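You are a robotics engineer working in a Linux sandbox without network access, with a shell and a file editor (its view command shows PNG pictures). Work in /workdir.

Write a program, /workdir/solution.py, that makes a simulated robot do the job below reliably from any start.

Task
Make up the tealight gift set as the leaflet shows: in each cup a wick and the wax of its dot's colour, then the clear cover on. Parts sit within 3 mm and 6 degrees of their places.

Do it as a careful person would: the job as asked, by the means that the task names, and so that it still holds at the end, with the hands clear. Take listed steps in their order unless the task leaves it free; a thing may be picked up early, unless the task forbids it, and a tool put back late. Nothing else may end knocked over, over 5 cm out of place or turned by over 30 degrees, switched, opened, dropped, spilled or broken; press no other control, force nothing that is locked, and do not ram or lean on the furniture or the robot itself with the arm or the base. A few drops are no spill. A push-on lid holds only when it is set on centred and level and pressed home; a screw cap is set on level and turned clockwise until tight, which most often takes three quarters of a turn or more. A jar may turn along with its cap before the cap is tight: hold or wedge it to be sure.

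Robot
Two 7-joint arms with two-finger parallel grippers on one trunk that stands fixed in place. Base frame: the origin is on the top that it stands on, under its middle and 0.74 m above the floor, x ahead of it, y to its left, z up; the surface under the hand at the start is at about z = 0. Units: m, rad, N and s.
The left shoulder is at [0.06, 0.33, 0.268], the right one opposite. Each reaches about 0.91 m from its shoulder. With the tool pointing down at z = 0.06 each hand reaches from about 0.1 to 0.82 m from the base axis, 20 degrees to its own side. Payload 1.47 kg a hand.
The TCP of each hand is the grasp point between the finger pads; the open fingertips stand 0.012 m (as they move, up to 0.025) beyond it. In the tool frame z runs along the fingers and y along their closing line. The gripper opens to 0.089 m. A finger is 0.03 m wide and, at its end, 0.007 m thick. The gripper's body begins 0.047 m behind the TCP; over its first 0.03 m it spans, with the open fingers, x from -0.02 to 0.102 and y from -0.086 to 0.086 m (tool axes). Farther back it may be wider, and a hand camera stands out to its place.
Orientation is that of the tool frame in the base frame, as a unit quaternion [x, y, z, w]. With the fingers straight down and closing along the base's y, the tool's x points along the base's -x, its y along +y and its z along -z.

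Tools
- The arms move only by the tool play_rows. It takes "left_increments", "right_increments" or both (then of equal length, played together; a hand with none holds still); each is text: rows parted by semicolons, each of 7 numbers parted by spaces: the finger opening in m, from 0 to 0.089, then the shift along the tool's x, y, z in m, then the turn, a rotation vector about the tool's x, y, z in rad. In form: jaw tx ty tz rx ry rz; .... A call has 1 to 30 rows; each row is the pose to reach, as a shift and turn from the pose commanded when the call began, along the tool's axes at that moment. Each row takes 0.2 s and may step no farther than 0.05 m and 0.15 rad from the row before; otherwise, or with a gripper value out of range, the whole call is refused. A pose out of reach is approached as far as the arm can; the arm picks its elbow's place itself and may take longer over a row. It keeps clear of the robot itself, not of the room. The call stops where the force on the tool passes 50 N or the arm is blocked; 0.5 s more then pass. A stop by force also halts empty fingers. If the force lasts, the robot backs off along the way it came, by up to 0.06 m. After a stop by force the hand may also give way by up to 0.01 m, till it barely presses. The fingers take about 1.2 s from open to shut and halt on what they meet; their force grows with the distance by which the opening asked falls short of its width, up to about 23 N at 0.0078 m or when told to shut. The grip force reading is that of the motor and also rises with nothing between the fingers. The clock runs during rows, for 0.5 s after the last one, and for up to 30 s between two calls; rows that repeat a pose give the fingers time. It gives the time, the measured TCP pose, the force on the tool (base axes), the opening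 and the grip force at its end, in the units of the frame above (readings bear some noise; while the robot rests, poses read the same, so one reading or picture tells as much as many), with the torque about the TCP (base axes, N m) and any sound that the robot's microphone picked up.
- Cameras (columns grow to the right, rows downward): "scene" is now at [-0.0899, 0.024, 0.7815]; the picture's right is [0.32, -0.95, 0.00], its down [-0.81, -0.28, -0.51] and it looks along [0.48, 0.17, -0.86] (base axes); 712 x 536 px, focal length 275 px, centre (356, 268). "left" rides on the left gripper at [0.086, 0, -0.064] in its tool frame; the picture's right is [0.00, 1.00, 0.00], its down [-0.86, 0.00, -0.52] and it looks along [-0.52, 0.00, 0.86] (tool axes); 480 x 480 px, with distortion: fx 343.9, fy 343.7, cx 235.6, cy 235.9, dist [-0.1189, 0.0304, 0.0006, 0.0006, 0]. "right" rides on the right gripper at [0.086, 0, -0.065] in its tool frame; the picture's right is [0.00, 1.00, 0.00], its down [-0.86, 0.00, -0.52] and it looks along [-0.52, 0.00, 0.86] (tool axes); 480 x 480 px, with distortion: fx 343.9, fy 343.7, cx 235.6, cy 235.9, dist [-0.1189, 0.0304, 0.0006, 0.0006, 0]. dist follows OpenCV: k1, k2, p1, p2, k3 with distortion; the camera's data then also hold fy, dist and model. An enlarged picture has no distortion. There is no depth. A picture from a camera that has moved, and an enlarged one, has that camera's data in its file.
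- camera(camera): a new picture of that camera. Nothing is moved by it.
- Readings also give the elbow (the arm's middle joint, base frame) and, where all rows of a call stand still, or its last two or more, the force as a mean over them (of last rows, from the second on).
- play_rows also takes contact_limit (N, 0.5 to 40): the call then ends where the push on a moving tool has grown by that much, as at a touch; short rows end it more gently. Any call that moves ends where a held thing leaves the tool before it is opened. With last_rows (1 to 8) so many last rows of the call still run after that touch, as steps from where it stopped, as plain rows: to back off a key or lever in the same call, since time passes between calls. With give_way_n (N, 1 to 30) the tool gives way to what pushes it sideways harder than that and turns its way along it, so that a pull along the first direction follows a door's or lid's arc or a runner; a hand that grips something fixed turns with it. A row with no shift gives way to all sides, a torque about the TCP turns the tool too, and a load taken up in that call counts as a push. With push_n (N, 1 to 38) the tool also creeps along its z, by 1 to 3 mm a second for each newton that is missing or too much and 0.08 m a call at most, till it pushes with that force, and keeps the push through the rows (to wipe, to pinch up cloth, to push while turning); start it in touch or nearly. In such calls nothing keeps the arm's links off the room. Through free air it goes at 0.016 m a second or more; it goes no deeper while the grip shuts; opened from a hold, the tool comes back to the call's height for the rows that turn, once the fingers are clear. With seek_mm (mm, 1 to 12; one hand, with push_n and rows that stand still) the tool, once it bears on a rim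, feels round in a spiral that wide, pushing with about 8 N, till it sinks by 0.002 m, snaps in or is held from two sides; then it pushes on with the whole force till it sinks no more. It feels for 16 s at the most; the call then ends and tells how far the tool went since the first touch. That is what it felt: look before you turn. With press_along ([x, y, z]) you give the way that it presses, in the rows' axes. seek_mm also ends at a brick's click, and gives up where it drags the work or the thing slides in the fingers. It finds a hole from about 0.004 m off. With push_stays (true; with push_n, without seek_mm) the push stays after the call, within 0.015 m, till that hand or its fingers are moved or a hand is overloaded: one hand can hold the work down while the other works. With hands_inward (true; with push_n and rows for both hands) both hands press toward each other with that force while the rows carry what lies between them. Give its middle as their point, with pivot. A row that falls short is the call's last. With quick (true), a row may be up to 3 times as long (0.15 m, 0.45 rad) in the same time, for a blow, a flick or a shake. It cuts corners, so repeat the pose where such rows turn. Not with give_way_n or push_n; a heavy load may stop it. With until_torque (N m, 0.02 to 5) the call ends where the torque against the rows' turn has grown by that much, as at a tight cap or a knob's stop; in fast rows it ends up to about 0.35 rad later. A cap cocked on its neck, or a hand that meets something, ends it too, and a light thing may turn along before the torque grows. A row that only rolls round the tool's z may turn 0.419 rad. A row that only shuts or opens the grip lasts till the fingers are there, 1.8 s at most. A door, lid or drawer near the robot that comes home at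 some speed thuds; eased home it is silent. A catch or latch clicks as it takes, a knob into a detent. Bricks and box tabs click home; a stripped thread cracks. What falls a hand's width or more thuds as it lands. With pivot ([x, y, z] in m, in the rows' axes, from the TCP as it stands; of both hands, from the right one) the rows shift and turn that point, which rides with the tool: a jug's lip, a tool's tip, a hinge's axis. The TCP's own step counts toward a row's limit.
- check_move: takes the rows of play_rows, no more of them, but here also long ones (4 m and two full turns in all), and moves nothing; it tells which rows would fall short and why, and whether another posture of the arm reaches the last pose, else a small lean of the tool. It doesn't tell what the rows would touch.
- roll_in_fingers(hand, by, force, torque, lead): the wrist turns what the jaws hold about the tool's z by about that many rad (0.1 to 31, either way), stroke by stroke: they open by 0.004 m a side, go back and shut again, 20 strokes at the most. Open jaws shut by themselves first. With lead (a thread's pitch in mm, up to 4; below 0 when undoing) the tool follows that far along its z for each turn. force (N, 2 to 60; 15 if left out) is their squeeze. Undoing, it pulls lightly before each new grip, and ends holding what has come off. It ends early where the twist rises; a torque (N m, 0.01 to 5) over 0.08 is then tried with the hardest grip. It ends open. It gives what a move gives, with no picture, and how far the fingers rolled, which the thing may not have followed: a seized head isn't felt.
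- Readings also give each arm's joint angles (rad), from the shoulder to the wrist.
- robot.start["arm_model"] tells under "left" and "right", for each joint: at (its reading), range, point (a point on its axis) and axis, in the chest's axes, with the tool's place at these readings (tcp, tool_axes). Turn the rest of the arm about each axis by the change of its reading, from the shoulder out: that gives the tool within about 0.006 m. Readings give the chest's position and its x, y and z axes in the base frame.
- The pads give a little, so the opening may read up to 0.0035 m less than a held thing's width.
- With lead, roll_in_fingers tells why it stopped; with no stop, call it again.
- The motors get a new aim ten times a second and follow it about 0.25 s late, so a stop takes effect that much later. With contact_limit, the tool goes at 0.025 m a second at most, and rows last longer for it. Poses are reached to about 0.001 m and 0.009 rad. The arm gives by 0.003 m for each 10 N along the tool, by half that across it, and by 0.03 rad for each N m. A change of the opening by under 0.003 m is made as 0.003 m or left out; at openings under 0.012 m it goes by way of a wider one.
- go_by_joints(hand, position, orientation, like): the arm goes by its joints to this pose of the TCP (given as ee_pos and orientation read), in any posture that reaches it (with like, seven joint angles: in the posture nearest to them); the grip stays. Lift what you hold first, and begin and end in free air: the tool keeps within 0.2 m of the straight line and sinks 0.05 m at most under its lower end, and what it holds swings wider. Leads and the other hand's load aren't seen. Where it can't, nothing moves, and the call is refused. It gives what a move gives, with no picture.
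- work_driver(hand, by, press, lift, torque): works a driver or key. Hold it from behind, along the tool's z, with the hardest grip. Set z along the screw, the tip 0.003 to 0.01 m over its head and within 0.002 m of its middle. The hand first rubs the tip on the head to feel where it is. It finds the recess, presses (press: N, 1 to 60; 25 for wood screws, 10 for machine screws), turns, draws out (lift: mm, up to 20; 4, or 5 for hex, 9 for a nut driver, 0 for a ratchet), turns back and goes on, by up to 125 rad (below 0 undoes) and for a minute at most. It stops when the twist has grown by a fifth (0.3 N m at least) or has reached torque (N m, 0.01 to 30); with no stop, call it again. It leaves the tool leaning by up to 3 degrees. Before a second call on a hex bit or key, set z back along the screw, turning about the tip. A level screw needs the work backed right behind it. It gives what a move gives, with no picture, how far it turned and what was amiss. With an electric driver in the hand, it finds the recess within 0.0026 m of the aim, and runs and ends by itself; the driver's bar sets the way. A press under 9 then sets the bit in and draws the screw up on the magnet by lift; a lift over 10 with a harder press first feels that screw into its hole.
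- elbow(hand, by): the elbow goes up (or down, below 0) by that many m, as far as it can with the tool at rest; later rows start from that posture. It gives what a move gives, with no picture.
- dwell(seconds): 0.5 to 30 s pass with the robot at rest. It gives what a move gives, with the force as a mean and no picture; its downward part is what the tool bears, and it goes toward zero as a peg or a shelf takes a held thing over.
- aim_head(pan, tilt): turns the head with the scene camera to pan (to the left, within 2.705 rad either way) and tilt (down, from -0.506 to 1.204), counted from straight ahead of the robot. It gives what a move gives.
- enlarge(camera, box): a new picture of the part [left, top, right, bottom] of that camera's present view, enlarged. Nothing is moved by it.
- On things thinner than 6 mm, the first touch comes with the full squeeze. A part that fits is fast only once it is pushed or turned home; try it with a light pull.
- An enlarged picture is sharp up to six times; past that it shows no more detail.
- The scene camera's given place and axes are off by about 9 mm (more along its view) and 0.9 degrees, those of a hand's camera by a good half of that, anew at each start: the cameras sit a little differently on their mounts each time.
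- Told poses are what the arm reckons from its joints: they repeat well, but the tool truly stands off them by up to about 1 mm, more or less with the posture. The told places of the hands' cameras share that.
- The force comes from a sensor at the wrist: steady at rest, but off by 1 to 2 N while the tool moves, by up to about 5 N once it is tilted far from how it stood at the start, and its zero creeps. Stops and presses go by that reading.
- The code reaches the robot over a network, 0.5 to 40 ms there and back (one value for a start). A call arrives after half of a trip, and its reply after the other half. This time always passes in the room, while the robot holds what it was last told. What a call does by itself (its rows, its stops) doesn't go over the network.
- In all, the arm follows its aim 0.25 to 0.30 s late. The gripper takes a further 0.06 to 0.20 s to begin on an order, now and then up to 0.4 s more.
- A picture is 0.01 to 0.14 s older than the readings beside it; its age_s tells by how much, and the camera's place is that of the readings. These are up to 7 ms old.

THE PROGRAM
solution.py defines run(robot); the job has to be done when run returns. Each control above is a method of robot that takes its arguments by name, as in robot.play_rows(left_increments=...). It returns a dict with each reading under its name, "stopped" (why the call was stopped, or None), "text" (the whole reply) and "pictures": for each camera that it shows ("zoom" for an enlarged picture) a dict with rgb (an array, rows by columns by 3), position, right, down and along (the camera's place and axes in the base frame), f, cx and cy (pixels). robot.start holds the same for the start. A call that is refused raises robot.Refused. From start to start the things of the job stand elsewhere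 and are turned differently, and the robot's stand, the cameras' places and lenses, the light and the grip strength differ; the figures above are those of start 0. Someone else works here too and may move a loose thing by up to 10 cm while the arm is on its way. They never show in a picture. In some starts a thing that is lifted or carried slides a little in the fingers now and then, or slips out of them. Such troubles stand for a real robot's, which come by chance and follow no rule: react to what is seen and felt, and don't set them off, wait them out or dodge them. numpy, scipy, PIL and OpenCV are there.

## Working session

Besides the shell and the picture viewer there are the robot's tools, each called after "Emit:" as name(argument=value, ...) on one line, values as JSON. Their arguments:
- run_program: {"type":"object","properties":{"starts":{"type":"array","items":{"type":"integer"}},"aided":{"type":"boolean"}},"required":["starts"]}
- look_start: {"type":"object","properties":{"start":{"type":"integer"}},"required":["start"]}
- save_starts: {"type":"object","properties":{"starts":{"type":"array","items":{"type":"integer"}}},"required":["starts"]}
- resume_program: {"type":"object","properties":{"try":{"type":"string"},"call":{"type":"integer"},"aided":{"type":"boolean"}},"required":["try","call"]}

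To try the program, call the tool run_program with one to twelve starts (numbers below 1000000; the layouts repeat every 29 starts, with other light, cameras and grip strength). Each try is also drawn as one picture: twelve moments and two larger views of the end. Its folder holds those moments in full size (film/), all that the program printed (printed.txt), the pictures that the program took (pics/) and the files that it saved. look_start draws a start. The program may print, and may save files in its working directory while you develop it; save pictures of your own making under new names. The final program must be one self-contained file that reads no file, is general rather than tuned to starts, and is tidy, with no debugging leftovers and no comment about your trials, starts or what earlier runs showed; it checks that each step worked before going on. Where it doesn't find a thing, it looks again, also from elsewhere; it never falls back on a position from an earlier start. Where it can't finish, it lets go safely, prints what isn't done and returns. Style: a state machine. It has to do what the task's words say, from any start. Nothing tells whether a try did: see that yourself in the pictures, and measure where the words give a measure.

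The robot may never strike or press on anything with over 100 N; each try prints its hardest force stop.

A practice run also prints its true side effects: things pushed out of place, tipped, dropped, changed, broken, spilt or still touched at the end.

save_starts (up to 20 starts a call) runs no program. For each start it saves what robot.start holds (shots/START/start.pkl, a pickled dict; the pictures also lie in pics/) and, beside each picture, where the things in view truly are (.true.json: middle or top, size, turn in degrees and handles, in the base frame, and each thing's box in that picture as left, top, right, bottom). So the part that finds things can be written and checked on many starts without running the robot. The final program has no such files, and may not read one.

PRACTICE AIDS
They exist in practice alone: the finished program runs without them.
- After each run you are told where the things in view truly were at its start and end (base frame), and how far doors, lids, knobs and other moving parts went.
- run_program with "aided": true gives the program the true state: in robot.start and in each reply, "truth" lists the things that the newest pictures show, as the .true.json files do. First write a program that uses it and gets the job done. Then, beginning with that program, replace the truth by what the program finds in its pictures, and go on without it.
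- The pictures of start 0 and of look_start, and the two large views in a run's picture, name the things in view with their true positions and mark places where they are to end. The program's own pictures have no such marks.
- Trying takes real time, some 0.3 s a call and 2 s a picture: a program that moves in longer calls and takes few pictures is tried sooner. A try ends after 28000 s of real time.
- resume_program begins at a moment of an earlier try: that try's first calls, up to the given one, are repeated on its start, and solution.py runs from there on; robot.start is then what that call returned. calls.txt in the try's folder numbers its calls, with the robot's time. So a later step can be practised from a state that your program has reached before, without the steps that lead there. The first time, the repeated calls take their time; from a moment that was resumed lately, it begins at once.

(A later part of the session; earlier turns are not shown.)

```bash
cd /workdir; wc -l src/*.py; cat src/a_head.py src/g_room.py
```

```text
   168 src/a_head.py
   205 src/b_view.py
   123 src/c_holder.py
   197 src/d_parts.py
   169 src/e_edges.py
    83 src/f_wicks.py
   255 src/g_room.py
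   160 src/k_arm.py
   364 src/l_plan.py
   591 src/m_machine.py
  2315 total
"""Makes up the tealight gift set: four cups, four wicks, four waxes, then the clear cover.

The left hand does the work and finds everything with its own camera, whose mount is
calibrated on the holder. Lengths are in metres, in the base frame unless noted.
"""
from collections import Counter
from copy import copy
from dataclasses import dataclass, field, replace
from functools import cached_property, partial
from itertools import combinations, product

import cv2
import numpy as np
from scipy import ndimage
from scipy.optimize import least_squares
from scipy.spatial.transform import Rotation

UP = np.array([0.0, 0.0, 1.0])

# Holder, in its own frame: x along the row of pockets, the dots on the -y side.
POCKET_X = 0.051 * (np.arange(4) - 1.5)
POCKET_RADIUS, POCKET_EDGE, POCKET_FLOOR = 0.0211, 0.0223, 0.016
DOT_Y, DOT_RADIUS, DOT_TOP = -0.0344, 0.0065, 0.016
BASE_OUTLINE, LEDGE_TOP = (0.110, -0.0418, 0.0319), 0.015
PLATFORM_OUTLINE, PLATFORM_TOP = (0.102, -0.024, 0.024), 0.0236

# Parts: half width and height. A wax goes by the name of its colour.
WAXES, PALE = ("pink", "purple", "teal", "cream"), ("cup", "cream")
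SIZES = {"cup": (0.0202, 0.019), "wick": (0.0075, 0.038), "cover": (0.0264, 0.046),
         **{colour: (0.018, 0.024) for colour in WAXES}}
CUP_MOUTH, CUP_THROAT, CUP_FLOOR, CHAMFER = 0.0193, 0.0186, 0.003, 0.001
STEM_RADIUS, DISC_HEIGHT, COLLAR_RADIUS, COLLAR_TOP, HOLE_RADIUS = 0.0012, 0.0011, 0.00175, 0.005, 0.002
COVER_HALF_LENGTH, LABEL_HALF_LENGTH = 0.1045, 0.025
BOARD_TOP = 0.009

WORK_AREA = np.array([[0.05, -0.40], [0.64, 0.80]])


# ---------------------------------------------------------------- geometry

def unit(v):
    return v / np.maximum(np.linalg.norm(v, axis=-1, keepdims=True), 1e-12)


def wrap(angle):
    return (angle + np.pi) % (2 * np.pi) - np.pi


def rot(axis, angle):
    v = np.zeros(np.shape(angle) + (3,))
    v[..., "xyz".index(axis)] = angle
    return Rotation.from_rotvec(v).as_matrix()


def turn(rotvec):
    return Rotation.from_rotvec(rotvec).as_matrix()


def grid(*ranges):
    return np.stack(np.meshgrid(*ranges, indexing="ij"), -1).reshape(-1, len(ranges))


def circle(centre, radius, count):
    """Points and tangents of a level circle."""
    a = np.linspace(0, 2 * np.pi, count, endpoint=False)
    return centre + radius * np.c_[np.cos(a), np.sin(a), 0 * a], np.c_[-np.sin(a), np.cos(a), 0 * a]


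def segment(a, b, count):
    a, b = np.array(a, float), np.array(b, float)
    return a + (b - a) * np.linspace(0.06, 0.94, count)[:, None], np.tile(unit(b - a), (count, 1))


def rectangle(half_x, y0, y1, z):
    c = [(-half_x, y0, z), (half_x, y0, z), (half_x, y1, z), (-half_x, y1, z)]
    return join(segment(c[i], c[(i + 1) % 4], 12 if i % 2 else 28) for i in range(4))


def join(curves):
    return tuple(np.concatenate(part) for part in zip(*curves))


def frame_of(pose):
    """Origin and axes of a flat thing at the pose (x, y, yaw), or (x, y, yaw, z)."""
    cos, sin = np.cos(pose[2]), np.sin(pose[2])
    return np.array([pose[0], pose[1], sum(pose[3:])]), np.array([[cos, -sin, 0], [sin, cos, 0], [0, 0, 1]])


def placed(pose, points):
    origin, axes = frame_of(pose)
    return np.asarray(points) @ axes.T + origin


def local(pose, points):
    origin, axes = frame_of(pose)
    return (points - origin) @ axes


def upright_along(axis):
    """The least turn that takes UP to each axis."""
    tilt = np.arccos(np.clip(axis[..., 2:], -1, 1))
    return turn(unit(np.cross(UP, axis) + [1e-9, 0, 0]) * tilt)


def tilted(tilts, count):
    """Axes of a part at each tilt, toward `count` directions."""
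    tilt, way = grid(tilts, np.linspace(0, 2 * np.pi, count, endpoint=False)).T
    return upright_along(np.c_[np.sin(tilt) * np.cos(way), np.sin(tilt) * np.sin(way), np.cos(tilt)])


@dataclass(eq=False)
class Part:
    """A part's pose: the middle of its underside, and axes with z its up and x the way the cover's label reads."""
    kind: str
    foot: np.ndarray
    axes: np.ndarray = field(default_factory=lambda: np.eye(3))
    score: float = 0.0

    @property
    def up(self):
        return self.axes[:, 2]

    @property
    def tilt(self):
        return np.arccos(np.clip(self.up[2], -1, 1))

    @property
    def top(self):
        return self.foot + self.up * SIZES[self.kind][1]

    @property
    def middle(self):
        return (self.foot + self.top) / 2

    @property
    def lowest(self):
        return self.foot[2] - foot_height(self.kind, self.axes)

    def shifted(self, by):
        return replace(self, foot=self.foot + by)

    def flipped(self):
        return replace(self, foot=self.top, axes=self.axes @ rot("x", np.pi))

    def out_of(self, place, axes):
        """The same part, taken from the frame (place, axes) into the frame that this is given in."""
        return replace(self, foot=place + axes @ self.foot, axes=axes @ self.axes)

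    def into(self, place, axes):
        return replace(self, foot=(self.foot - place) @ axes, axes=axes.T @ self.axes)


def hull_points(part):
    """Points whose hull holds a part, with a little to spare."""
    radius, height = SIZES[part.kind]
    if part.kind == "cover":
        points = grid(*(np.array([-1, 1]) * (half + 0.002) for half in (COVER_HALF_LENGTH, radius)), [0, height])
    else:
        points = np.vstack([circle(UP * z, radius + 0.002, 12)[0] for z in (-0.002, height)])
    return points @ part.axes.T + part.foot


def foot_height(kind, axes):
    """Height of the foot over the lowest point, for parts with these axes."""
    (radius, height), (along, across, rise) = SIZES[kind], np.moveaxis(axes[..., 2, :], -1, 0)
    lean = np.hypot(along, across)
    sag = COVER_HALF_LENGTH * np.abs(along) + radius * np.abs(across) if kind == "cover" else radius * lean
    return np.maximum(sag, (STEM_RADIUS * lean if kind == "wick" else sag) - height * rise)


# ---------------------------------------------------------------- the cover and the things round the work

ROOM = np.array([[0.0, -0.44], [0.76, 1.0]])
BASKET, BASKET_CORNER, BASKET_RIM, BASKET_LOAD = (0.15, 0.115), 0.025, 0.085, 0.15
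LEAFLET, LEAFLET_TOP = (0.21, 0.0965), 0.265
OTHER_TOP = 0.045
HAZE = np.float32([-13, -13, 2.5])


def outside(*excess):
    """Distance from a solid, given by how far points lie beyond each of its bounds; negative inside."""
    return np.sqrt(sum(np.maximum(e, 0) ** 2 for e in excess)) + np.minimum(np.maximum.reduce(excess), 0)


def slab(pose, half_x, half_y, top):
    """The distance function of a block that stands on the table."""
    def distance(points):
        u, v, z = np.moveaxis(local(pose, points), -1, 0)
        return outside(np.abs(u) - half_x, np.abs(v) - half_y, z - top)
    return distance


def tent(pose):
    """The distance function of the leaflet, which stands on the table like a roof."""
    def distance(points):
        u, v, z = np.moveaxis(local(pose, points), -1, 0)
        u, v, slope = np.abs(u) - LEAFLET[0] - 0.007, np.abs(v) - LEAFLET[1] - 0.007, LEAFLET_TOP / LEAFLET[1]
        return np.maximum(outside(u, v, z - LEAFLET_TOP - 0.01), (z + slope * v) / np.hypot(1, slope))
    return distance


def basket_wall(u, v):
    return outside(np.abs(u) - BASKET[0] + BASKET_CORNER, np.abs(v) - BASKET[1] + BASKET_CORNER) - BASKET_CORNER


def tub(pose):
    """The distance function of the basket, with the washing heaped up in it."""
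    def distance(points):
        u, v, z = np.moveaxis(local(pose, points), -1, 0)
        side, slope = basket_wall(u, v) - 0.001, 1.3
        return np.maximum(outside(side, z - BASKET_LOAD), (z - BASKET_RIM - 0.002 + slope * side) / np.hypot(1, slope))
    return distance


def best_matches(image, cells, weights, reach, count):
    """Poses (x, y, yaw) where the pattern weights(u, v) best matches a map, for a pattern like after half a turn."""
    step = cells[1, 0, 0] - cells[0, 0, 0]
    offsets = table_cells(np.outer([-1, 1], [1, 1]) * (reach // step) * step + [[0], [1e-6]], step)
    yaws = np.arange(0, np.pi, step / reach)
    scores = np.array([cv2.filter2D(np.float32(image), -1, np.float32(weights(*np.moveaxis(
        offsets @ rot("z", yaw)[:2, :2], -1, 0))), borderType=cv2.BORDER_CONSTANT) for yaw in yaws])
    best, poses = scores.max(0), []
    for _ in range(count):
        i, j = np.unravel_index(best.argmax(), best.shape)
        poses.append(np.r_[cells[i, j], yaws[scores[:, i, j].argmax()]])
        best[np.linalg.norm(cells - cells[i, j], axis=2) < reach / 3] = -np.inf
    return poses


def leaflet_weights(u, v):
    gap = outside(np.abs(u) - LEAFLET[0], np.abs(v) - LEAFLET[1])
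    return -np.sign(gap) * (np.abs(gap) < 0.02)


def rim_weights(u, v):
    gap = basket_wall(u, v) + 0.0015
    return np.exp(-(gap / 0.004) ** 2) - 0.4 * np.exp(-(gap / 0.01) ** 2)


def polish(score, pose, reach, steps=2):
    """Searches ever finer grids for the flat pose with the best score; returns both."""
    for _ in range(5):
        shifts = np.linspace(-reach, reach, 2 * steps + 1)
        poses = pose + grid(shifts, shifts, np.linspace(-3, 3, 5) * min(reach, 0.01))
        reach, steps = reach / 2, 2
        scores = score(poses)
        pose = poses[scores.argmax()]
    return scores.max(), pose


def all_placed(poses, points):
    return points @ rot("z", poses[:, 2]).transpose(0, 2, 1) + (poses * [1, 1, 0])[:, None]


def step_across(views, images, poses, inner, outer):
    """For each pose, the mean fall of the images from inner points to outer ones, up to 1."""
    total, count = np.zeros((2, len(poses)))
    for view, image in zip(views, images):
        if not view.shows(view.project(placed(poses[0], inner))).any():
            continue
        a, b = (view.project(all_placed(poses, points)) for points in (inner, outer))
        seen = view.shows(a) & view.shows(b)
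        total += (np.tanh(sample(image, a) - sample(image, b)) * seen).sum(1)
        count += seen.sum(1)
    return total / (count + len(inner) / 2)


def loop(half_x, half_y, z, grow, corner=0.0):
    """Points along a rectangle that is grown outward, without its corners."""
    x, y = np.linspace(corner - half_x, half_x - corner, 14), np.linspace(corner - half_y, half_y - corner, 10)
    return np.vstack([grid(x, [-half_y - grow, half_y + grow], [z]), grid([-half_x - grow, half_x + grow], y, [z])])


def flat_pose(part):
    return np.r_[part.foot[:2], np.arctan2(part.axes[1, 0], part.axes[0, 0])]


def haze_contrast(view, feet, axes, gap):
    """Sum of the fall in haze across the outlines of covers, and the number of points seen."""
    points, tangents, visible = cover_outline(feet, axes, view.place)
    pixels, across = normals(view, points, tangents)
    across *= np.sign(((pixels - pixels.mean(1, keepdims=True)) * across).sum(2, keepdims=True)) * gap * view.scale(feet[0])
    seen = visible & view.shows(pixels + across)
    fall = (sample(view.tones, pixels - across) - sample(view.tones, pixels + across)) @ HAZE
    return (np.tanh(fall) * seen).sum(1), seen.sum(1)


def label_contrast(view, feet, axes, gap):
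    """How well the edges of the label show on covers, brown from the front and faint from behind, and the points seen."""
    def pixels(half):
        return view.project(grid([-half, half], np.linspace(-0.022, 0.022, 6), [SIZES["cover"][1]]) @ axes.transpose(0, 2, 1) + feet[:, None])

    label, beside = pixels(LABEL_HALF_LENGTH - gap), pixels(LABEL_HALF_LENGTH + gap)
    facing = (unit(view.place - feet - axes[:, :, 2] * SIZES["cover"][1]) * axes[:, :, 2]).sum(1, keepdims=True)
    change = sample(view.tones, label) - sample(view.tones, beside)
    brown, faint = np.tanh(change @ [4, 4, 0]), np.tanh(np.linalg.norm(change * EDGE_GAIN, axis=2) / 0.06 - 0.6)
    seen = view.shows(label) & view.shows(beside) & (np.abs(facing) > 0.2)
    return (np.where(facing > 0, 2 * brown - 1, faint * (brown < 0.7)) * seen).sum(1), seen.sum(1)


def ink_side(views, cover):
    """Positive where the label's bold heading lies on the side of it that the cover's axes say."""
    heading = grid(np.linspace(-0.02, 0.02, 30), np.linspace(0.003, 0.013, 8), [SIZES["cover"][1]])
    pairs = [(view, view.project(np.array([heading * [1, -1, 1], heading]) @ cover.axes.T + cover.foot)) for view in views]
    return sum((np.tanh(np.subtract(*sample(view.light, pixels))) * view.shows(pixels).all(0)).sum() for view, pixels in pairs)


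def fit_cover(views, guess):
    """The cover near a guess, on whichever face it rests; a sure find scores over 0.6."""
    views = facing_views(views, guess.middle[:2])
    if not views:
        return guess

    def score(feet, axes, gap):
        haze, seen = np.sum([haze_contrast(view, feet, axes, gap) for view in views], 0)
        label, shown = np.sum([label_contrast(view, feet, axes, max(gap, 0.0015)) for view in views], 0)
        askew = np.sqrt(np.abs(1 - np.abs(axes[:, 2, 1:]).max(1) ** 2))
        return haze / (seen + 10) + 0.25 * label / (shown + 8) - 40 * afloat("cover", feet, axes) - 0.1 * askew

    def search(feet, axes, sizes):
        return climb("cover", score, feet, axes, [(max(size, 0.001), size * 0.7, size * np.array([60, 15, 10])) for size in sizes], 0.5)

    def rolled(box, rolls):
        axes = (box.axes @ rot("x", rolls)).repeat(27, 0)
        return np.tile(box.middle + grid(*[[0, -0.003, 0.003]] * 3), (len(rolls), 1)) - axes[:, :, 2] * COVER_HALVES[2], axes

    leans = np.array([[0, 0], [-0.2, 0], [0.2, 0], *grid([-0.25, 0, 0.25], [-0.4, 0.4])])
    axes = rot("z", flat_pose(guess)[2]) @ rot("y", leans[:, 0]) @ rot("x", leans[:, 1])
    box = search(*resting("cover", guess.middle[:2], 0.02, 0.005, axes, 0.5), (0.007, 0.005))
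    if box.score < 0.7 * FAINT:
        return box
    boxes = [search(*rolled(start, np.arange(12) * np.pi / 12), (0.004, 0.003, 0.002, 0.0015)) for start in (box, guess)]
    box = max(boxes, key=lambda part: part.score)
    faces = [search(*rolled(box, quarter * np.pi / 2 + np.array([-0.2, 0, 0.2])), (0.003, 0.002, 0.0015, 0.001, 0.0005)) for quarter in range(4)]
    cover = max(faces, key=lambda part: part.score)
    return replace(cover, axes=cover.axes @ rot("z", np.pi * (ink_side(views, cover) < 0)))


def cover_guesses(views, area, taken):
    """Flat poses where the views show a hazy bar, with or without a warm label; taken(points) tells where tall things are."""
    def weights(labelled, u, v):
        body = outside(np.abs(u) - COVER_HALF_LENGTH, np.abs(v) - SIZES["cover"][0])
        label = (body < 0) & (np.abs(u) < LABEL_HALF_LENGTH) & labelled
        around = (body > 0.006) & (body < 0.018)
        hazy = (body < 0) & ~label
        return (5 * label + around) / (5 * label + around).sum() - hazy / hazy.sum()

    cells = table_cells(area, 0.004)
    free = ~ndimage.binary_dilation(taken(np.dstack([cells, np.full(cells.shape[:2], 0.065)])), iterations=7)
    wood = wood_tones(views)
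    images = [np.where(np.abs(view.tint) < 0.15, np.clip(view.warmth - wood[0] - wood[1], -0.2, 0), -0.1) for view in views]
    return [pose for labelled, level, count in ((True, 0.052, 2), (False, 0.03, 5))
            for pose in best_matches(mosaic(views, images, cells, level, free), cells, partial(weights, labelled), 0.13, count)]


def wood_tones(views):
    cells = table_cells(WORK_AREA, 0.01)
    return np.median(np.concatenate([flat[seen] for flat, seen in (flatten(v, v.tones, cells, 0) for v in views)]), 0)


def find_boards(views, wood):
    """The cork boards, as (pose, half length, half width)."""
    cells = table_cells(WORK_AREA)
    images = [np.sign(cv2.blur(view.warmth, (5, 5)) - wood[0] - wood[1] - 0.2) for view in views]
    cork = np.uint8(mosaic(views, images, cells, BOARD_TOP) > 0)
    count, labels = cv2.connectedComponents(cv2.morphologyEx(cork, cv2.MORPH_OPEN, round_kernel(0.016 / MAP_STEP)))
    boards = []
    for patch in (cells[labels == i] for i in range(1, count)):
        if len(patch) * MAP_STEP ** 2 > 0.004:
            middle, size, angle = cv2.minAreaRect(np.float32(patch * 1000))
            boards.append((np.r_[np.array(middle) / 1000, np.radians(angle)], *(np.array(size) / 2000 + MAP_STEP / 2)))
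    return boards


def distance_to(part, points):
    radius, height = SIZES[part.kind]
    u, v, z = np.moveaxis((points - part.foot) @ part.axes, -1, 0)
    if part.kind == "cover":
        return outside(np.abs(u) - COVER_HALF_LENGTH, np.abs(v) - radius, np.abs(z - height / 2) - height / 2)
    across = np.hypot(u, v)
    if part.kind == "wick":
        return np.minimum(outside(across - radius, np.abs(z - DISC_HEIGHT / 2) - DISC_HEIGHT / 2),
                          outside(across - STEM_RADIUS, np.abs(z - height / 2) - height / 2))
    return outside(across - radius, np.abs(z - height / 2) - height / 2)


def find_obstacles(views, wood, known):
    """Distance functions of the leaflet, the basket and whatever else hides the table but isn't known."""
    cells = table_cells(ROOM, 0.005)
    pale = [np.tanh((wood[0] + wood[1] - 0.09 - cv2.blur(view.warmth, (3, 3))) / 0.05) for view in views]
    grey = [np.where(view.hues < 0, image, 0) for view, image in zip(views, pale)]
    found = []

    def unexplained(images, z):
        points = np.dstack([cells, np.full(cells.shape[:2], 0.012)])
        free = np.min([distance(points) for distance in [known, *found]], 0) > 0.012
        return np.where(free, mosaic(views, images, cells, z), -1)

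    def leaflet_score(poses):
        return step_across(views, grey, poses, loop(*LEAFLET, 0, -0.004), loop(*LEAFLET, 0, 0.004))

    def rim_score(poses):
        rim = loop(*BASKET, BASKET_RIM, -0.0015, 0.03)
        return sum(step_across(views, bright, poses, rim, loop(*BASKET, BASKET_RIM, grow, 0.03)) for grow in (-0.006, 0.003)) / 2

    guess = best_matches(unexplained(grey, 0), cells, leaflet_weights, 0.26, 1)[0]
    score, pose = polish(leaflet_score, guess, 0.012, 3)
    if score > 0.2:
        found.append(tent(pose))
    bright = [view.paleness for view in views]
    ridges = [cv2.blur(np.tanh(pale_detail(view, 0.011)), (5, 5)) * (image > 0) for view, image in zip(views, grey)]
    guesses = best_matches(np.maximum(unexplained(ridges, BASKET_RIM), 0), cells, rim_weights, 0.2, 3)
    score, pose = max((polish(rim_score, guess, 0.006, 3) for guess in guesses), key=lambda fit: fit[0])
    if score > 0.2:
        found.append(tub(pose))
    rest = cv2.morphologyEx(np.uint8(unexplained(pale, 0.01) > 0.6), cv2.MORPH_OPEN, round_kernel(11))
    gaps = np.float32(ndimage.distance_transform_edt(1 - rest) * 0.005) if rest.any() else np.ones(rest.shape, np.float32)

    def others(points):
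        index = np.clip((points[..., :2] - ROOM[0]) / 0.005, 0, np.array(gaps.shape) - 1)
        return outside(sample(gaps, index[..., ::-1]) - 0.005, points[..., 2] - OTHER_TOP)

    return found + [others]
```

```bash
cd /workdir; cat src/m_machine.py
```

```text
# ---------------------------------------------------------------- the state machine

LAYERS = ("cup", "wick", "wax")
SEAT_LEVEL = {"cup": POCKET_FLOOR, "wick": POCKET_FLOOR + CUP_FLOOR, "wax": POCKET_FLOOR + CUP_FLOOR, "cover": POCKET_FLOOR}
# For each layer: how high over its seat a part first meets something, the push in N, and how far short it may stop.
INSERTION = {"cup": (0.008, 7, 0.002), "wick": (0.003, 2, 0.004), "wax": (0.038, 3, 0.008), "cover": (0.008, 9, 0.002)}
SURE = {**dict.fromkeys(SIZES, 0.6), "wick": 0.56}
PLAIN_WICK = 0.7
MOST_SETBACKS, MOST_RELAYS = 12, 6
TWISTED = 1.75


class Setback(Exception):
    """Something didn't work out; once the hand is clear the machine goes on with the state `then`, or a new survey."""

    def __init__(self, trouble, then=None):
        super().__init__(trouble)
        self.then = then


def require(condition, trouble, then=None):
    if not condition:
        raise Setback(trouble, then)


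def settled(part):
    """A measured part, set exactly upright or exactly on the table or a board where it nearly is."""
    if part.kind != "cover" and part.tilt < (0.25 if part.kind == "wick" else 0.2):
        part = replace(part, foot=part.middle - UP * SIZES[part.kind][1] / 2, axes=np.eye(3))
    gap = BOARD_TOP * (part.lowest > BOARD_TOP / 2) - part.lowest
    return part.shifted(UP * gap) if abs(gap) < 0.003 else part


def squeezed(part):
    """A part in the tool frame, as the closing pads leave it: centred between them and square to them."""
    height = SIZES[part.kind][1]
    if part.kind == "cover":
        face = part.axes[:, np.abs(part.axes[1]).argmax()]
        axes = turn(np.cross(face * np.sign(face[1]), [0, 1, 0])) @ part.axes
        return replace(part, foot=part.middle * [1, 0, 1] - axes[:, 2] * height / 2, axes=axes)
    if endwise(part):
        return replace(part, foot=part.foot * [1, 0, 1], axes=rot("z", np.pi * (part.up[1] < 0)) @ ACROSS)
    axes = rot("y", np.arctan2(part.up[0], part.up[2])) @ rot("z", np.pi * (part.axes[1, 1] < 0))
    return replace(part, foot=part.top * [1, 0, 1] - axes[:, 2] * height, axes=axes)


def lowered(views, level):
    """Views in which what rests on a level appears to rest on the table."""
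    return [view.within(UP * level, np.eye(3)) for view in views]


def on_holder(part):
    return part.lowest > BOARD_TOP + 0.003


def measure(views, guess):
    """A loose part near a guess, as the views show it."""
    level = (guess.lowest - BOARD_TOP / 2) * on_holder(guess)
    views, guess = lowered(views, level), guess.shifted(-UP * level)
    if guess.kind == "cover":
        part = fit_cover(views, guess)
    elif guess.kind == "wick":
        part = fit_wick(views, guess)
    else:
        part = identified(views, fit_round(views, guess.kind, guess.middle[:2]))
    return settled(part.shifted(UP * level))


def measure_pale(views, guess):
    """A cup or the cream wax near a guess, by its edges alone: their tone doesn't stand out from the holder's."""
    part = guess
    for shift, twist in ((0.005, 0.3), (0.002, 0.1)):
        hidden = PLATFORM_TOP if on_holder(part) else -0.01
        part = identified(views, refit([view.above(hidden) for view in views], part, shift, twist))
    return replace(part, score=0.9 * part.score)


def measure_seated(views, seat):
    """The part that is on a seat, as the views show it; None if there is none."""
    hidden = SEAT_LEVEL["cup"] + SIZES["cup"][1] if seat.kind in WAXES else PLATFORM_TOP + 0.002
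    least_score = {"cover": 0.34, "cup": 0.6}.get(seat.kind, 0.5)
    part = refit([view.above(hidden) for view in views], seat, 0.002, 0.02 if seat.kind == "cover" else 0.08)
    if seat.kind == "cup" and part.score < least_score:
        part = measure_pale(views, seat.shifted(UP * 0.005))
    bare_cup = seat.kind == "cream" and blotchiness(views, seat) > 0.07
    return part if part.score > least_score and has_colour(views, part) and not bare_cup else None


def sits_well(part, seat):
    return np.linalg.norm(part.middle - seat.middle) < 0.003 and part.tilt < (0.05 if seat.kind == "cover" else 0.08)


def candidates(views, kind, area, taken, level=0.0):
    """What may be loose parts of a kind within an area and on or just over a level, likeliest first."""
    low = lowered(views, level)
    if kind == "cover":
        guesses = [Part(kind, *frame_of(pose)) for pose in cover_guesses(low, area, taken)]
    elif kind == "wick":
        guesses = wick_guesses(low, area, 14 if len(views) > 2 else 4, taken)
    else:
        guesses = [Part(kind, np.r_[spot, 0]) for spot in round_spots(low, kind, area, 3 if kind in WAXES[:3] else 10)]
    return sorted((measure(views, guess.shifted(UP * level)) for guess in guesses), key=lambda part: -part.score)


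class Machine:
    """Each state is a method that does one thing, checks it and returns the next state."""

    def __init__(self, robot):
        self.robot, self.arm, self.scene = robot, Arm(robot, "left"), Scene()
        self.planner = Planner(self.arm, self.scene)
        self.mount, self.sweep, self.sweeps, self.looked_at = np.zeros(6), [], 0, []
        self.colours, self.steps, self.step, self.begun = None, [], None, set()
        self.part = self.held = self.goal = None
        self.setbacks, self.relays = Counter(), Counter()

    def run(self):
        state = self.make_room
        while state and self.setbacks[self.step] <= MOST_SETBACKS + 2:
            try:
                state = state()
            except Exception as trouble:
                print(f"{self.describe(self.step)}: {trouble}")
                self.setbacks[self.step] += 1
                then = getattr(trouble, "then", None) or (self.survey if self.sweeps else self.make_room)
                state = partial(self.recover, then if self.setbacks[self.step] <= MOST_SETBACKS else self.finish)
        undone = [self.describe(step) for step in self.steps if step not in self.scene.seated]
        print("The gift set is made up." if self.steps and not undone else f"Not done: {', '.join(undone) or 'everything'}.")

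    # ---- helpers

    def describe(self, step):
        if step is None:
            return "looking round"
        return "the cover" if step[0] == "cover" else f"the {step[0]} at the {self.colours[step[1]]} dot"

    def kind(self, step):
        return self.colours[step[1]] if step[0] == "wax" else step[0]

    def seat(self, step):
        """Where a step's part belongs."""
        along = 0 if step[0] == "cover" else POCKET_X[step[1]]
        return Part(self.kind(step), np.array([along, 0, SEAT_LEVEL[step[0]]])).out_of(*frame_of(self.scene.holder))

    def load(self):
        """The held part in the base frame."""
        return self.held.out_of(self.arm.place, self.arm.axes)

    def spheres(self, opening=None):
        """The hand as it is, or at another opening while it is empty, and its load."""
        if self.held:
            return np.vstack([hand_spheres(self.arm.width), part_spheres(self.held)])
        return hand_spheres(opening or self.arm.width)

    def snap(self, box=None):
        """A view of the hand camera, or an enlarged one of a box of its picture."""
        if box:
            picture = self.robot.enlarge(camera="left", box=box)["pictures"]["zoom"]
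        else:
            self.arm.read(self.robot.dwell(seconds=0.5))
            picture = self.robot.camera(camera="left")["pictures"]["left"]
        view = View(picture, self.arm.place, self.arm.axes, self.mount)
        return view.without(hull_points(self.load())) if self.held else view

    def snap_between_fingers(self, box):
        return self.snap(box).within(self.arm.place, self.arm.axes).whole()

    def moved(self, ran):
        require(ran, "the move was cut short")

    def rise(self):
        """Lifts the hand high over the middle of the table."""
        arm = self.arm
        self.moved(arm.shift(UP * max(0.2 - arm.place[2], 0)))
        self.moved(arm.glide(np.array([np.clip(arm.place[0], 0.3, 0.36), min(arm.place[1], 0.65), 0.33])))
        arm.raise_elbow()

    def travel(self, goal):
        """Takes the hand to a pose on a clear way, after easing the arm where it has wound itself up."""
        require(goal.joints is not None, "no pose of the hand is clear and in reach")
        self.goal = goal
        self.arm.raise_elbow()
        if abs(self.arm.joints[2]) > TWISTED:
            self.note("twisted", self.arm.joints)
            self.rise()
            self.moved(self.arm.swing(self.arm.easy_joints()))
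        route = self.planner.route(goal, self.spheres())
        if route is None:
            self.note("no route", self.arm.place, goal.place)
            self.rise()
            route = self.planner.route(goal, self.spheres())
        require(route is not None, "there is no clear way")
        self.moved(self.arm.follow(*self.planner.path(route)))
        self.arm.raise_elbow()
        require(not self.held or self.has_hold(), "the part slipped out")

    def view_from(self, pose):
        self.travel(pose)
        if not self.held and self.arm.jaw < WIDE_OPEN:
            self.arm.grip(WIDE_OPEN)
        return self.snap()

    def look(self, point, distance=0.2, details=(), yaws=None):
        """Two views of a point from different sides, and for each of the details two enlarged ones."""
        views, enlarged = [], [[] for _ in details]
        for _ in range(2):
            views.append(self.view_from(self.planner.viewpoint(point, self.spheres(WIDE_OPEN), views, distance, yaws)))
            for detail, pair in zip(details, enlarged):
                pair.append(self.snap(views[-1].box_round(detail, 0.036)))
        return views, enlarged

    def closely(self, guess):
        """A loose part near a guess as two views from close by show it, and those views."""
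        sides = grid([0, np.pi], [0, -0.35, 0.35, -0.7, 0.7]).sum(1)
        if guess.kind == "cover":
            views = self.look(guess.middle, 0.25, yaws=flat_pose(guess)[2] - np.pi / 2 + sides)[0]
            return measure(views, guess), views
        ends = np.arctan2(guess.up[1], guess.up[0]) + sides if guess.kind == "cup" and np.sin(guess.tilt) > 0.9 else None
        views, (enlarged,) = self.look(guess.middle, details=[guess.middle], yaws=ends)
        found = measure(views, guess)
        if guess.kind == "wick":
            found = refit(enlarged, measure(enlarged, found), 0.002, 0.08)
            found.score = (found.score + wick_likeness(enlarged, found.foot[None], found.axes[None], 0.0007)[0]) / 2
        elif guess.kind in PALE and (on_holder(guess) or found.score < 0.8):
            guesses = [guess] if on_holder(guess) else [guess, found, toppled(views, guess.kind, guess.middle[:2])]
            found = max((measure_pale(enlarged, part) for part in guesses), key=lambda part: part.score)
        else:
            found = replace(refit(views, found, 0.003, 0.2), score=found.score)
        return settled(found), views

    def has_hold(self):
        return abs(self.arm.width - pinch_width(self.held)) < (0.0017 if self.held.kind == "wick" else 0.002)

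    def measure_held(self, view):
        """Measures anew how the part sits between the fingers, in an enlargement of the present view."""
        box = view.box_round(self.load().middle, 0.05 if self.held.kind == "cover" else 0.036)
        held = fit_held(self.snap_between_fingers(box), self.held)
        self.note("held", self.held, held)
        require(self.has_hold(), "the part slipped out")
        require(held.score > 0.5, "the part doesn't show clearly between the fingers", self.set_down)
        self.held = held

    def let_go(self):
        """Opens the fingers a little and draws them away, upward in their own plane."""
        self.arm.grip(release_opening(self.held.kind))
        self.held, closing = None, self.arm.axes[:, 1]
        self.moved(self.arm.shift(0.05 * unit(UP - closing * closing[2])))

    def is_new(self, part):
        """Whether a find is neither a known part, nor a picture on something tall, nor a piece of the robot or the holder."""
        if columns(part.middle) < 0 or part.kind in PALE and self.scene.sunk(part):
            return False
        clear = min(solid(np.r_[part.middle[:2], 0.055]) for solid in self.scene.obstacles) > -0.01
        rivals = self.scene.loose + [other for other in self.scene.parts() if other.kind == part.kind]
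        core = np.linspace(part.foot, part.top, 20)
        return clear and all(distance_to(other, part.middle) > 0.006 and distance_to(other, core).min() > 0 for other in rivals)

    def adopt(self, finds):
        """Adds the best of some finds to the loose parts, as far as they are sure, new and wanted."""
        for part in sorted(finds, key=lambda part: -part.score):
            if part.score > SURE[part.kind] and self.missing(part.kind) > 0 and self.is_new(part):
                self.scene.loose.append(part)

    def confirm(self, guesses, looks):
        """Looks closely at the likeliest guesses at missing parts, and round them for wicks; adopts what proves true."""
        def visits(part, since=0):
            return sum(np.linalg.norm(part.middle - spot) < 0.012 for spot in self.looked_at[since:])

        earlier = len(self.looked_at)
        while guesses and len(self.looked_at) < earlier + looks:
            guesses.sort(key=lambda part: part.score - 0.15 * visits(part))
            guess = guesses.pop()
            if guess.score > FAINT and self.missing(guess.kind) > 0 and self.is_new(guess) and not visits(guess, earlier):
                found, views = self.closely(guess)
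                self.note("close look", guess, found)
                self.looked_at.append(guess.middle)
                self.adopt([found])
                guesses += self.wicks_in(views, guess.middle[:2] + [[-0.09], [0.09]])

    def wicks_in(self, views, area):
        if self.missing("wick") <= 0:
            return []
        return candidates([view.past(self.scene.obstacles) for view in views], "wick", area, self.taken)

    def taken(self, points):
        return np.min([solid(points) - 0.003 for solid in self.scene.known()] + [solid(points) for solid in self.scene.obstacles], 0) < 0.001

    def taken_by_parts(self, points):
        return np.any([np.zeros(len(points))] + [distance_to(part, points) < 0.006 for part in self.scene.parts() if part.kind != "wick"], 0)

    def missing(self, kind):
        wanted = sum(self.kind(step) == kind for step in self.steps if step not in self.scene.seated)
        return wanted - sum(part.kind == kind for part in self.scene.loose + [self.held] if part)

    def map_obstacles(self):
        wood, known = wood_tones(self.sweep), self.scene.known()
        self.scene.boards = find_boards(self.sweep, wood)
        self.scene.obstacles = find_obstacles(self.sweep, wood, lambda points: np.min([solid(points) for solid in known], 0))

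    def examine(self, pocket):
        """Looks at a pocket, or for None at the cover's seat, and records what sits there; a cup or wick that is askew counts as loose."""
< truncated lines 303-315 >
...  part = identified(views, part)
            self.note("examined", step, share, part, part and (part.middle - seat.middle) * 1000)
            self.scene.seated.pop(step, None)
            if part and sits_well(part, seat):
                self.scene.seated[step] = part.into(*frame_of(self.scene.holder))
                hidden |= part.kind in WAXES
            elif part and step[0] in ("cup", "wick") and part.score > SURE[part.kind]:
                self.scene.loose.append(part)

    # ---- states

    def make_room(self):
        """Parks the right arm high up and lifts the left hand over the table."""
        right = Arm(self.robot, "right")
        right.read(self.robot.elbow(hand="right", by=0.3))
        right.shift([-0.03, 0, 0.1])
        self.moved(right.swing(np.array([0.1, -0.6, 0, 1.6, 0, 0.9, np.clip(right.joints[6], -2.5, 2.5)])))
        self.rise()
        return self.survey

    def survey(self):
        """Sweeps the camera over the table, each time along another path, and finds the holder."""
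        if self.held and self.held.kind == "cover":
            self.set_down()
        axes = pointing(np.pi / 2 + np.pi * (self.sweeps // 2 % 2), 0.45)
        stations = [(0.38 - 0.11 * ((i + self.sweeps) % 2), y, 0.29) for i, y in enumerate(np.linspace(-0.2, 0.7, 10))]
        self.sweep, self.sweeps = [], self.sweeps + 1
        for station in stations[::1 if self.arm.place[1] < 0.25 else -1]:
            places = (station - axes @ CAMERA_PLACE)[None]
            pose = self.planner.easiest(places, axes[None], self.scene.crowding(self.spheres(WIDE_OPEN), places, axes[None], 0.01))
            if pose.joints is not None:
                self.sweep.append(self.view_from(pose))
        pose = find_holder(self.sweep)
        if self.colours is None:
            require(pose is not None, "the holder is not in sight")
            self.scene.holder = pose
            return self.calibrate
        guesses = [self.scene.holder] + ([] if pose is None else [np.r_[pose, 0]])
        fits = [follow_holder(facing_views(self.sweep, guess[:2]), guess, self.scene.empty_pockets()) for guess in guesses]
        holder, share = max(fits, key=lambda fit: fit[1])
        self.note("holder", holder, share)
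        require(share > 0.33, "the holder is not in sight")
        self.scene.holder = holder
        return self.inspect if self.begun else self.take_stock

    def calibrate(self):
        """Looks at the empty holder from all round, and at the fingers, to fit the camera's mount; reads the dots."""
        views = [view for view in self.sweep if holder_guesses(view)]
        self.map_obstacles()
        middle = placed(self.scene.holder, UP * 0.02)
        for yaw, lean in ((1.2, 0.5), (1.2, 0.0), (2.9, 0.1), (4.5, 0.0), (4.5, 0.5)):
            pose = self.planner.viewpoint(middle, self.spheres(WIDE_OPEN), (), 0.19, yaw + np.array([0, -0.4, 0.4]), lean + np.array([0, 0.3, -0.3]))
            if pose.joints is not None:
                views.append(self.view_from(pose))
        self.arm.grip(0.04)
        fingers = self.snap_between_fingers(views[-1].box_round(self.arm.place + 0.012 * self.arm.axes[:, 2], 0.042))
        mount = self.mount.copy()
        holder, share = calibrate(views, fingers, self.arm.width, self.mount, self.scene.holder)
        colours = [colour_at(views, dot) for dot in placed(holder, DOTS)]
        self.note("calibrated", holder, self.mount, share, colours)
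        if share < 0.55 or set(colours) != set(WAXES):
            self.mount[:] = mount
            raise Setback("the holder and its dots don't read clearly")
        self.scene.holder, self.colours = np.r_[holder, 0], colours
        pockets = np.argsort(columns(placed(holder, POCKETS))).tolist()
        self.steps = [*product(LAYERS, pockets), ("cover", None)]
        return self.take_stock

    def inspect(self):
        """Looks again at what has been assembled."""
        for pocket in [None] if "cover" in self.begun else range(4):
            self.examine(pocket)
        return self.take_stock

    def take_stock(self):
        """Finds the loose parts in the sweep; what it shows only faintly gets a closer look."""
        self.scene.loose, guesses = [part for part in self.scene.loose if part.kind == "wick" or on_holder(part)], []
        for kind in ("cover", *WAXES, "cup"):
            if self.missing(kind) > 0:
                guesses += [part for part in candidates(self.sweep, kind, WORK_AREA, self.taken)
                            if self.scene.to_holder(part.middle * [1, 1, 0]) > 0]
                self.adopt(part for part in guesses if part.kind == kind)
        self.map_obstacles()
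        if self.held:
            return self.choose
        guesses += self.wicks_in(self.sweep, WORK_AREA)
        self.adopt(part for part in guesses if part.score > PLAIN_WICK)
        self.confirm(guesses, 7)
        return self.search_holder if any(self.missing(kind) > 0 for kind in SIZES) else self.choose

    def search_holder(self):
        """Looks on and beside the holder for the parts that are still missing."""
        holder = self.scene.holder
        views = [view for x in (-0.05, 0.05) for view in self.look(placed(holder, [x, 0, 0.03]), 0.22)[0]]
        guesses = []
        for kind in (kind for kind in SIZES if self.missing(kind) > 0):
            for level in (0,) if kind in PALE else (0, 0.016, 0.028, 0.04):
                guesses += candidates(views, kind, holder[:2] + [[-0.14], [0.14]], lambda points: columns(points) < 0, level)
            if kind in PALE:
                guesses += [measure_pale(views, guess) for guess in perched(views, kind, holder, self.taken_by_parts)]
        self.note("on holder", sorted(guesses, key=lambda part: -part.score)[:4])
        self.confirm([part for part in guesses if part.score > 0.42], 3)
        return self.choose

    def choose(self):
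        """Takes up the first step that isn't done, and a part for it; what has strayed onto the holder comes first."""
        self.step = next((step for step in self.steps if step not in self.scene.seated), None)
        if self.step is None:
            return self.finish
        if self.held:
            return self.carry
        parts = [part for part in self.scene.loose if on_holder(part)]
        parts = parts or sorted((part for part in self.scene.loose if part.kind == self.kind(self.step)), key=lambda part: part.tilt)
        require(parts, "no such part is in sight")
        self.part = parts[self.setbacks[self.step] // 2 % len(parts)]
        return self.grasp if self.part.kind == "wick" and on_holder(self.part) else self.locate

    def locate(self):
        """Measures the chosen part from close by."""
        found = self.closely(self.part)[0]
        self.scene.loose.remove(self.part)
        self.note("located", found)
        require(found.score > SURE[found.kind], "the part is not where it was")
        self.scene.loose.append(found)
        self.part = found
        return self.grasp

    def grasp(self):
        """Takes the part and lifts it."""
        arm, part = self.arm, self.part
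        pose = self.planner.picking(part, self.seat(self.step))
        require(pose.joints is not None, "there is no room to take the part", self.drag if part.kind == "cover" else None)
        self.note("pick", pose.place, pose.axes[:, 2], pose.cost, part.into(pose.place, pose.axes))
        arm.grip(approach_opening(part.kind))
        self.travel(self.planner.beside(pose, -APPROACH * pose.axes[:, 2]))
        self.goal = pose
        shift, likeness = level_shift(self.snap(), part, 0.004)
        self.note("shift", shift, likeness)
        self.scene.loose.remove(part)
        require(likeness > (0.3 if part.kind == "cover" else 0.42), "the part has been moved")
        self.moved(arm.glide(pose.place + shift - 0.035 * pose.axes[:, 2], pose.axes))
        arm.glide(pose.place + shift, pose.axes, contact_limit=3)
        require(np.linalg.norm(arm.place - pose.place - shift) < 0.003, "the fingers met something")
        if part.kind == "wick" and part.tilt > 1.45 and not endwise(part.into(arm.place, arm.axes)):
            arm.shift(UP * -0.003, step=0.001, contact_limit=2.5)
            self.note("sunk", arm.place - pose.place - shift)
        self.held = squeezed(part.shifted(shift).into(arm.place, arm.axes))
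        arm.grip(max(pinch_width(self.held) - 0.005, 0))
        require(self.has_hold(), "the fingers missed the part")
        self.begun.add(self.step[0])
        self.moved(arm.shift(UP * 0.02))
        self.moved(arm.shift(-0.04 * arm.axes[:, 2]))
        require(self.has_hold(), "the part slipped out")
        return self.carry

    def drag(self):
        """Draws the cover clear of what it lies against: the shut fingers press on it, or dip into it if it lies on its label."""
        arm, part = self.arm, self.part
        hollow = part.tilt > 2.4
        pose, way = self.planner.dragging(part, 0.02 * hollow)
        self.note("drag", pose.place, pose.axes, pose.cost, way)
        require(pose.joints is not None, "there is no room to draw the cover clear")
        arm.grip(0)
        self.travel(self.planner.beside(pose, UP * APPROACH))
        self.goal = pose
        self.moved(arm.glide(pose.place + UP * 0.03, pose.axes))
        arm.glide(pose.place - UP * 0.005, pose.axes, contact_limit=3)
        self.note("pressed", arm.place - pose.place)
        require(arm.place[2] < pose.place[2] + 0.008, "the fingers met something")
        arm.shift(way, step=0.004, **({"contact_limit": 6} if hollow else arm.pressing(4)))
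        self.note("dragged", arm.place - pose.place)
        self.moved(arm.shift(UP * 0.06))
        return self.survey

    def carry(self):
        """Brings the held part over its seat, and measures both in the same place."""
        seat = self.seat(self.step)
        pose = self.planner.seating(seat, self.held)
        if pose.joints is None:
            return self.set_down
        view = self.view_from(self.planner.hovering(pose, seat, self.held, self.spheres()))
        holder, share = follow_holder([view], self.scene.holder, self.scene.empty_pockets())
        self.note("holder", holder, share)
        require(share > 0.4, "the holder has been moved")
        self.scene.holder = holder
        self.measure_held(view)
        return self.insert

    def insert(self):
        """Lowers the held part onto its seat and lets go."""
        arm, seat, (entry, push, short) = self.arm, self.seat(self.step), INSERTION[self.step[0]]
        axes = upright_along(self.load().up).T @ arm.axes
        if seat.kind == "cover":
            axes = rot("z", wrap(2 * (self.scene.holder[2] - flat_pose(self.load())[2])) / 2) @ axes
        aim = place = seat.foot - axes @ self.held.foot
        fingers = hand_spheres(arm.width)
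        short += max(PLATFORM_TOP - (place[2] + fingers[:, :3] @ axes[2] - fingers[:, 3]).min(), 0)
        if seat.kind in WAXES:
            tip = placed(self.scene.holder, self.scene.seated["wick", self.step[1]].top)
            aim = place + (tip - seat.foot) * [1, 1, 0]
        self.moved(arm.glide(aim + UP * (HOVER_LEVEL - seat.foot[2]), axes))
        for _ in range(2):
            self.moved(arm.glide(aim + UP * (entry + 0.005), axes, contact_limit=3))
        threaded = seat.kind not in WAXES or (arm.glide(aim + UP * (entry - 0.008), axes, step=0.003, contact_limit=push)
                                              and arm.glide(place + UP * (entry - 0.017), axes, step=0.003, contact_limit=push))
        if threaded:
            arm.glide(place - UP * 0.002, axes, step=0.003, contact_limit=push)
        self.note("inserted", arm.place - place, aim - place)
        require(self.has_hold(), "the part slipped out")

        def stuck():
            return self.load().foot[2] - seat.foot[2] > short

        if stuck() and seat.kind in ("cup", "cover"):
            self.measure_held(self.snap())
            require(self.load().tilt < 0.08, "the part has swung in the fingers", self.carry)
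            for easing in ({"give_way_n": 2}, {"seek_mm": 4})[:1 + self.setbacks[self.step] // 2]:
                if stuck():
                    arm.play(np.zeros((6, 6)), **arm.pressing(8), **easing)
                    self.note("sought", easing, arm.place - place)
        require(self.has_hold() and not stuck(), "the part doesn't go in", (self.carry, self.set_down)[self.setbacks[self.step] % 2])
        self.let_go()
        return self.verify

    def verify(self):
        """Checks that the part sits on its seat."""
        self.examine(self.step[1])
        askew = any(on_holder(part) for part in self.scene.loose)
        require(self.step in self.scene.seated, "the part doesn't sit right", self.choose if askew else None)
        self.planner.shunned.clear()
        return self.choose

    def set_down(self):
        """Leaves the held part on a free spot, from where it can be taken anew."""
        pose = self.planner.setting_down(self.planner.rests(self.load()), self.held)
        require(pose.joints is not None, "there is no room to set the part down")
        self.note("set down", pose.place, pose.axes[:, 2], pose.cost, self.held.out_of(pose.place, pose.axes))
        self.travel(self.planner.beside(pose, UP * 0.05))
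        self.moved(self.arm.glide(pose.place + UP * 0.012, pose.axes))
        self.arm.glide(pose.place - UP * 0.008, pose.axes, step=0.002, contact_limit=2)
        self.note("touched", self.arm.place - pose.place)
        part = self.held.out_of(pose.place, pose.axes)
        self.let_go()
        if part.kind != "cover" and part.tilt < 0.8:
            part = Part(part.kind, np.r_[part.foot[:2], part.lowest])
        self.scene.loose.append(part)
        self.part = part
        self.relays[self.step] += 1
        require(self.relays[self.step] <= MOST_RELAYS, "the part can't be taken so that it goes on its seat", self.finish)
        return self.locate if self.step and part.kind == self.kind(self.step) else self.choose

    def recover(self, then):
        """Gets the hand clear after a setback."""
        if self.goal:
            self.planner.shunned.append(self.goal)
        if self.held and not self.has_hold():
            self.held, then = None, then if then == self.finish else self.survey
        if not self.held:
            self.arm.grip(min(max(self.arm.jaw, self.arm.width + 0.008), WIDE_OPEN))
        if self.arm.place[2] < 0.1:
            self.arm.shift(UP * 0.03)
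            self.arm.shift(UP * 0.01 - 0.03 * self.arm.axes[:, 2])
        return then

    def finish(self):
        """Sets down what is still held and takes the hand away."""
        if self.held:
            self.set_down()
        places, axes = np.array([[0.3, 0.3, 0.32]]), pointing(np.pi)[None]
        self.travel(self.planner.easiest(places, axes, np.zeros(1)))

    def note(self, *args):
        pass


def run(robot):
    Machine(robot).run()
```

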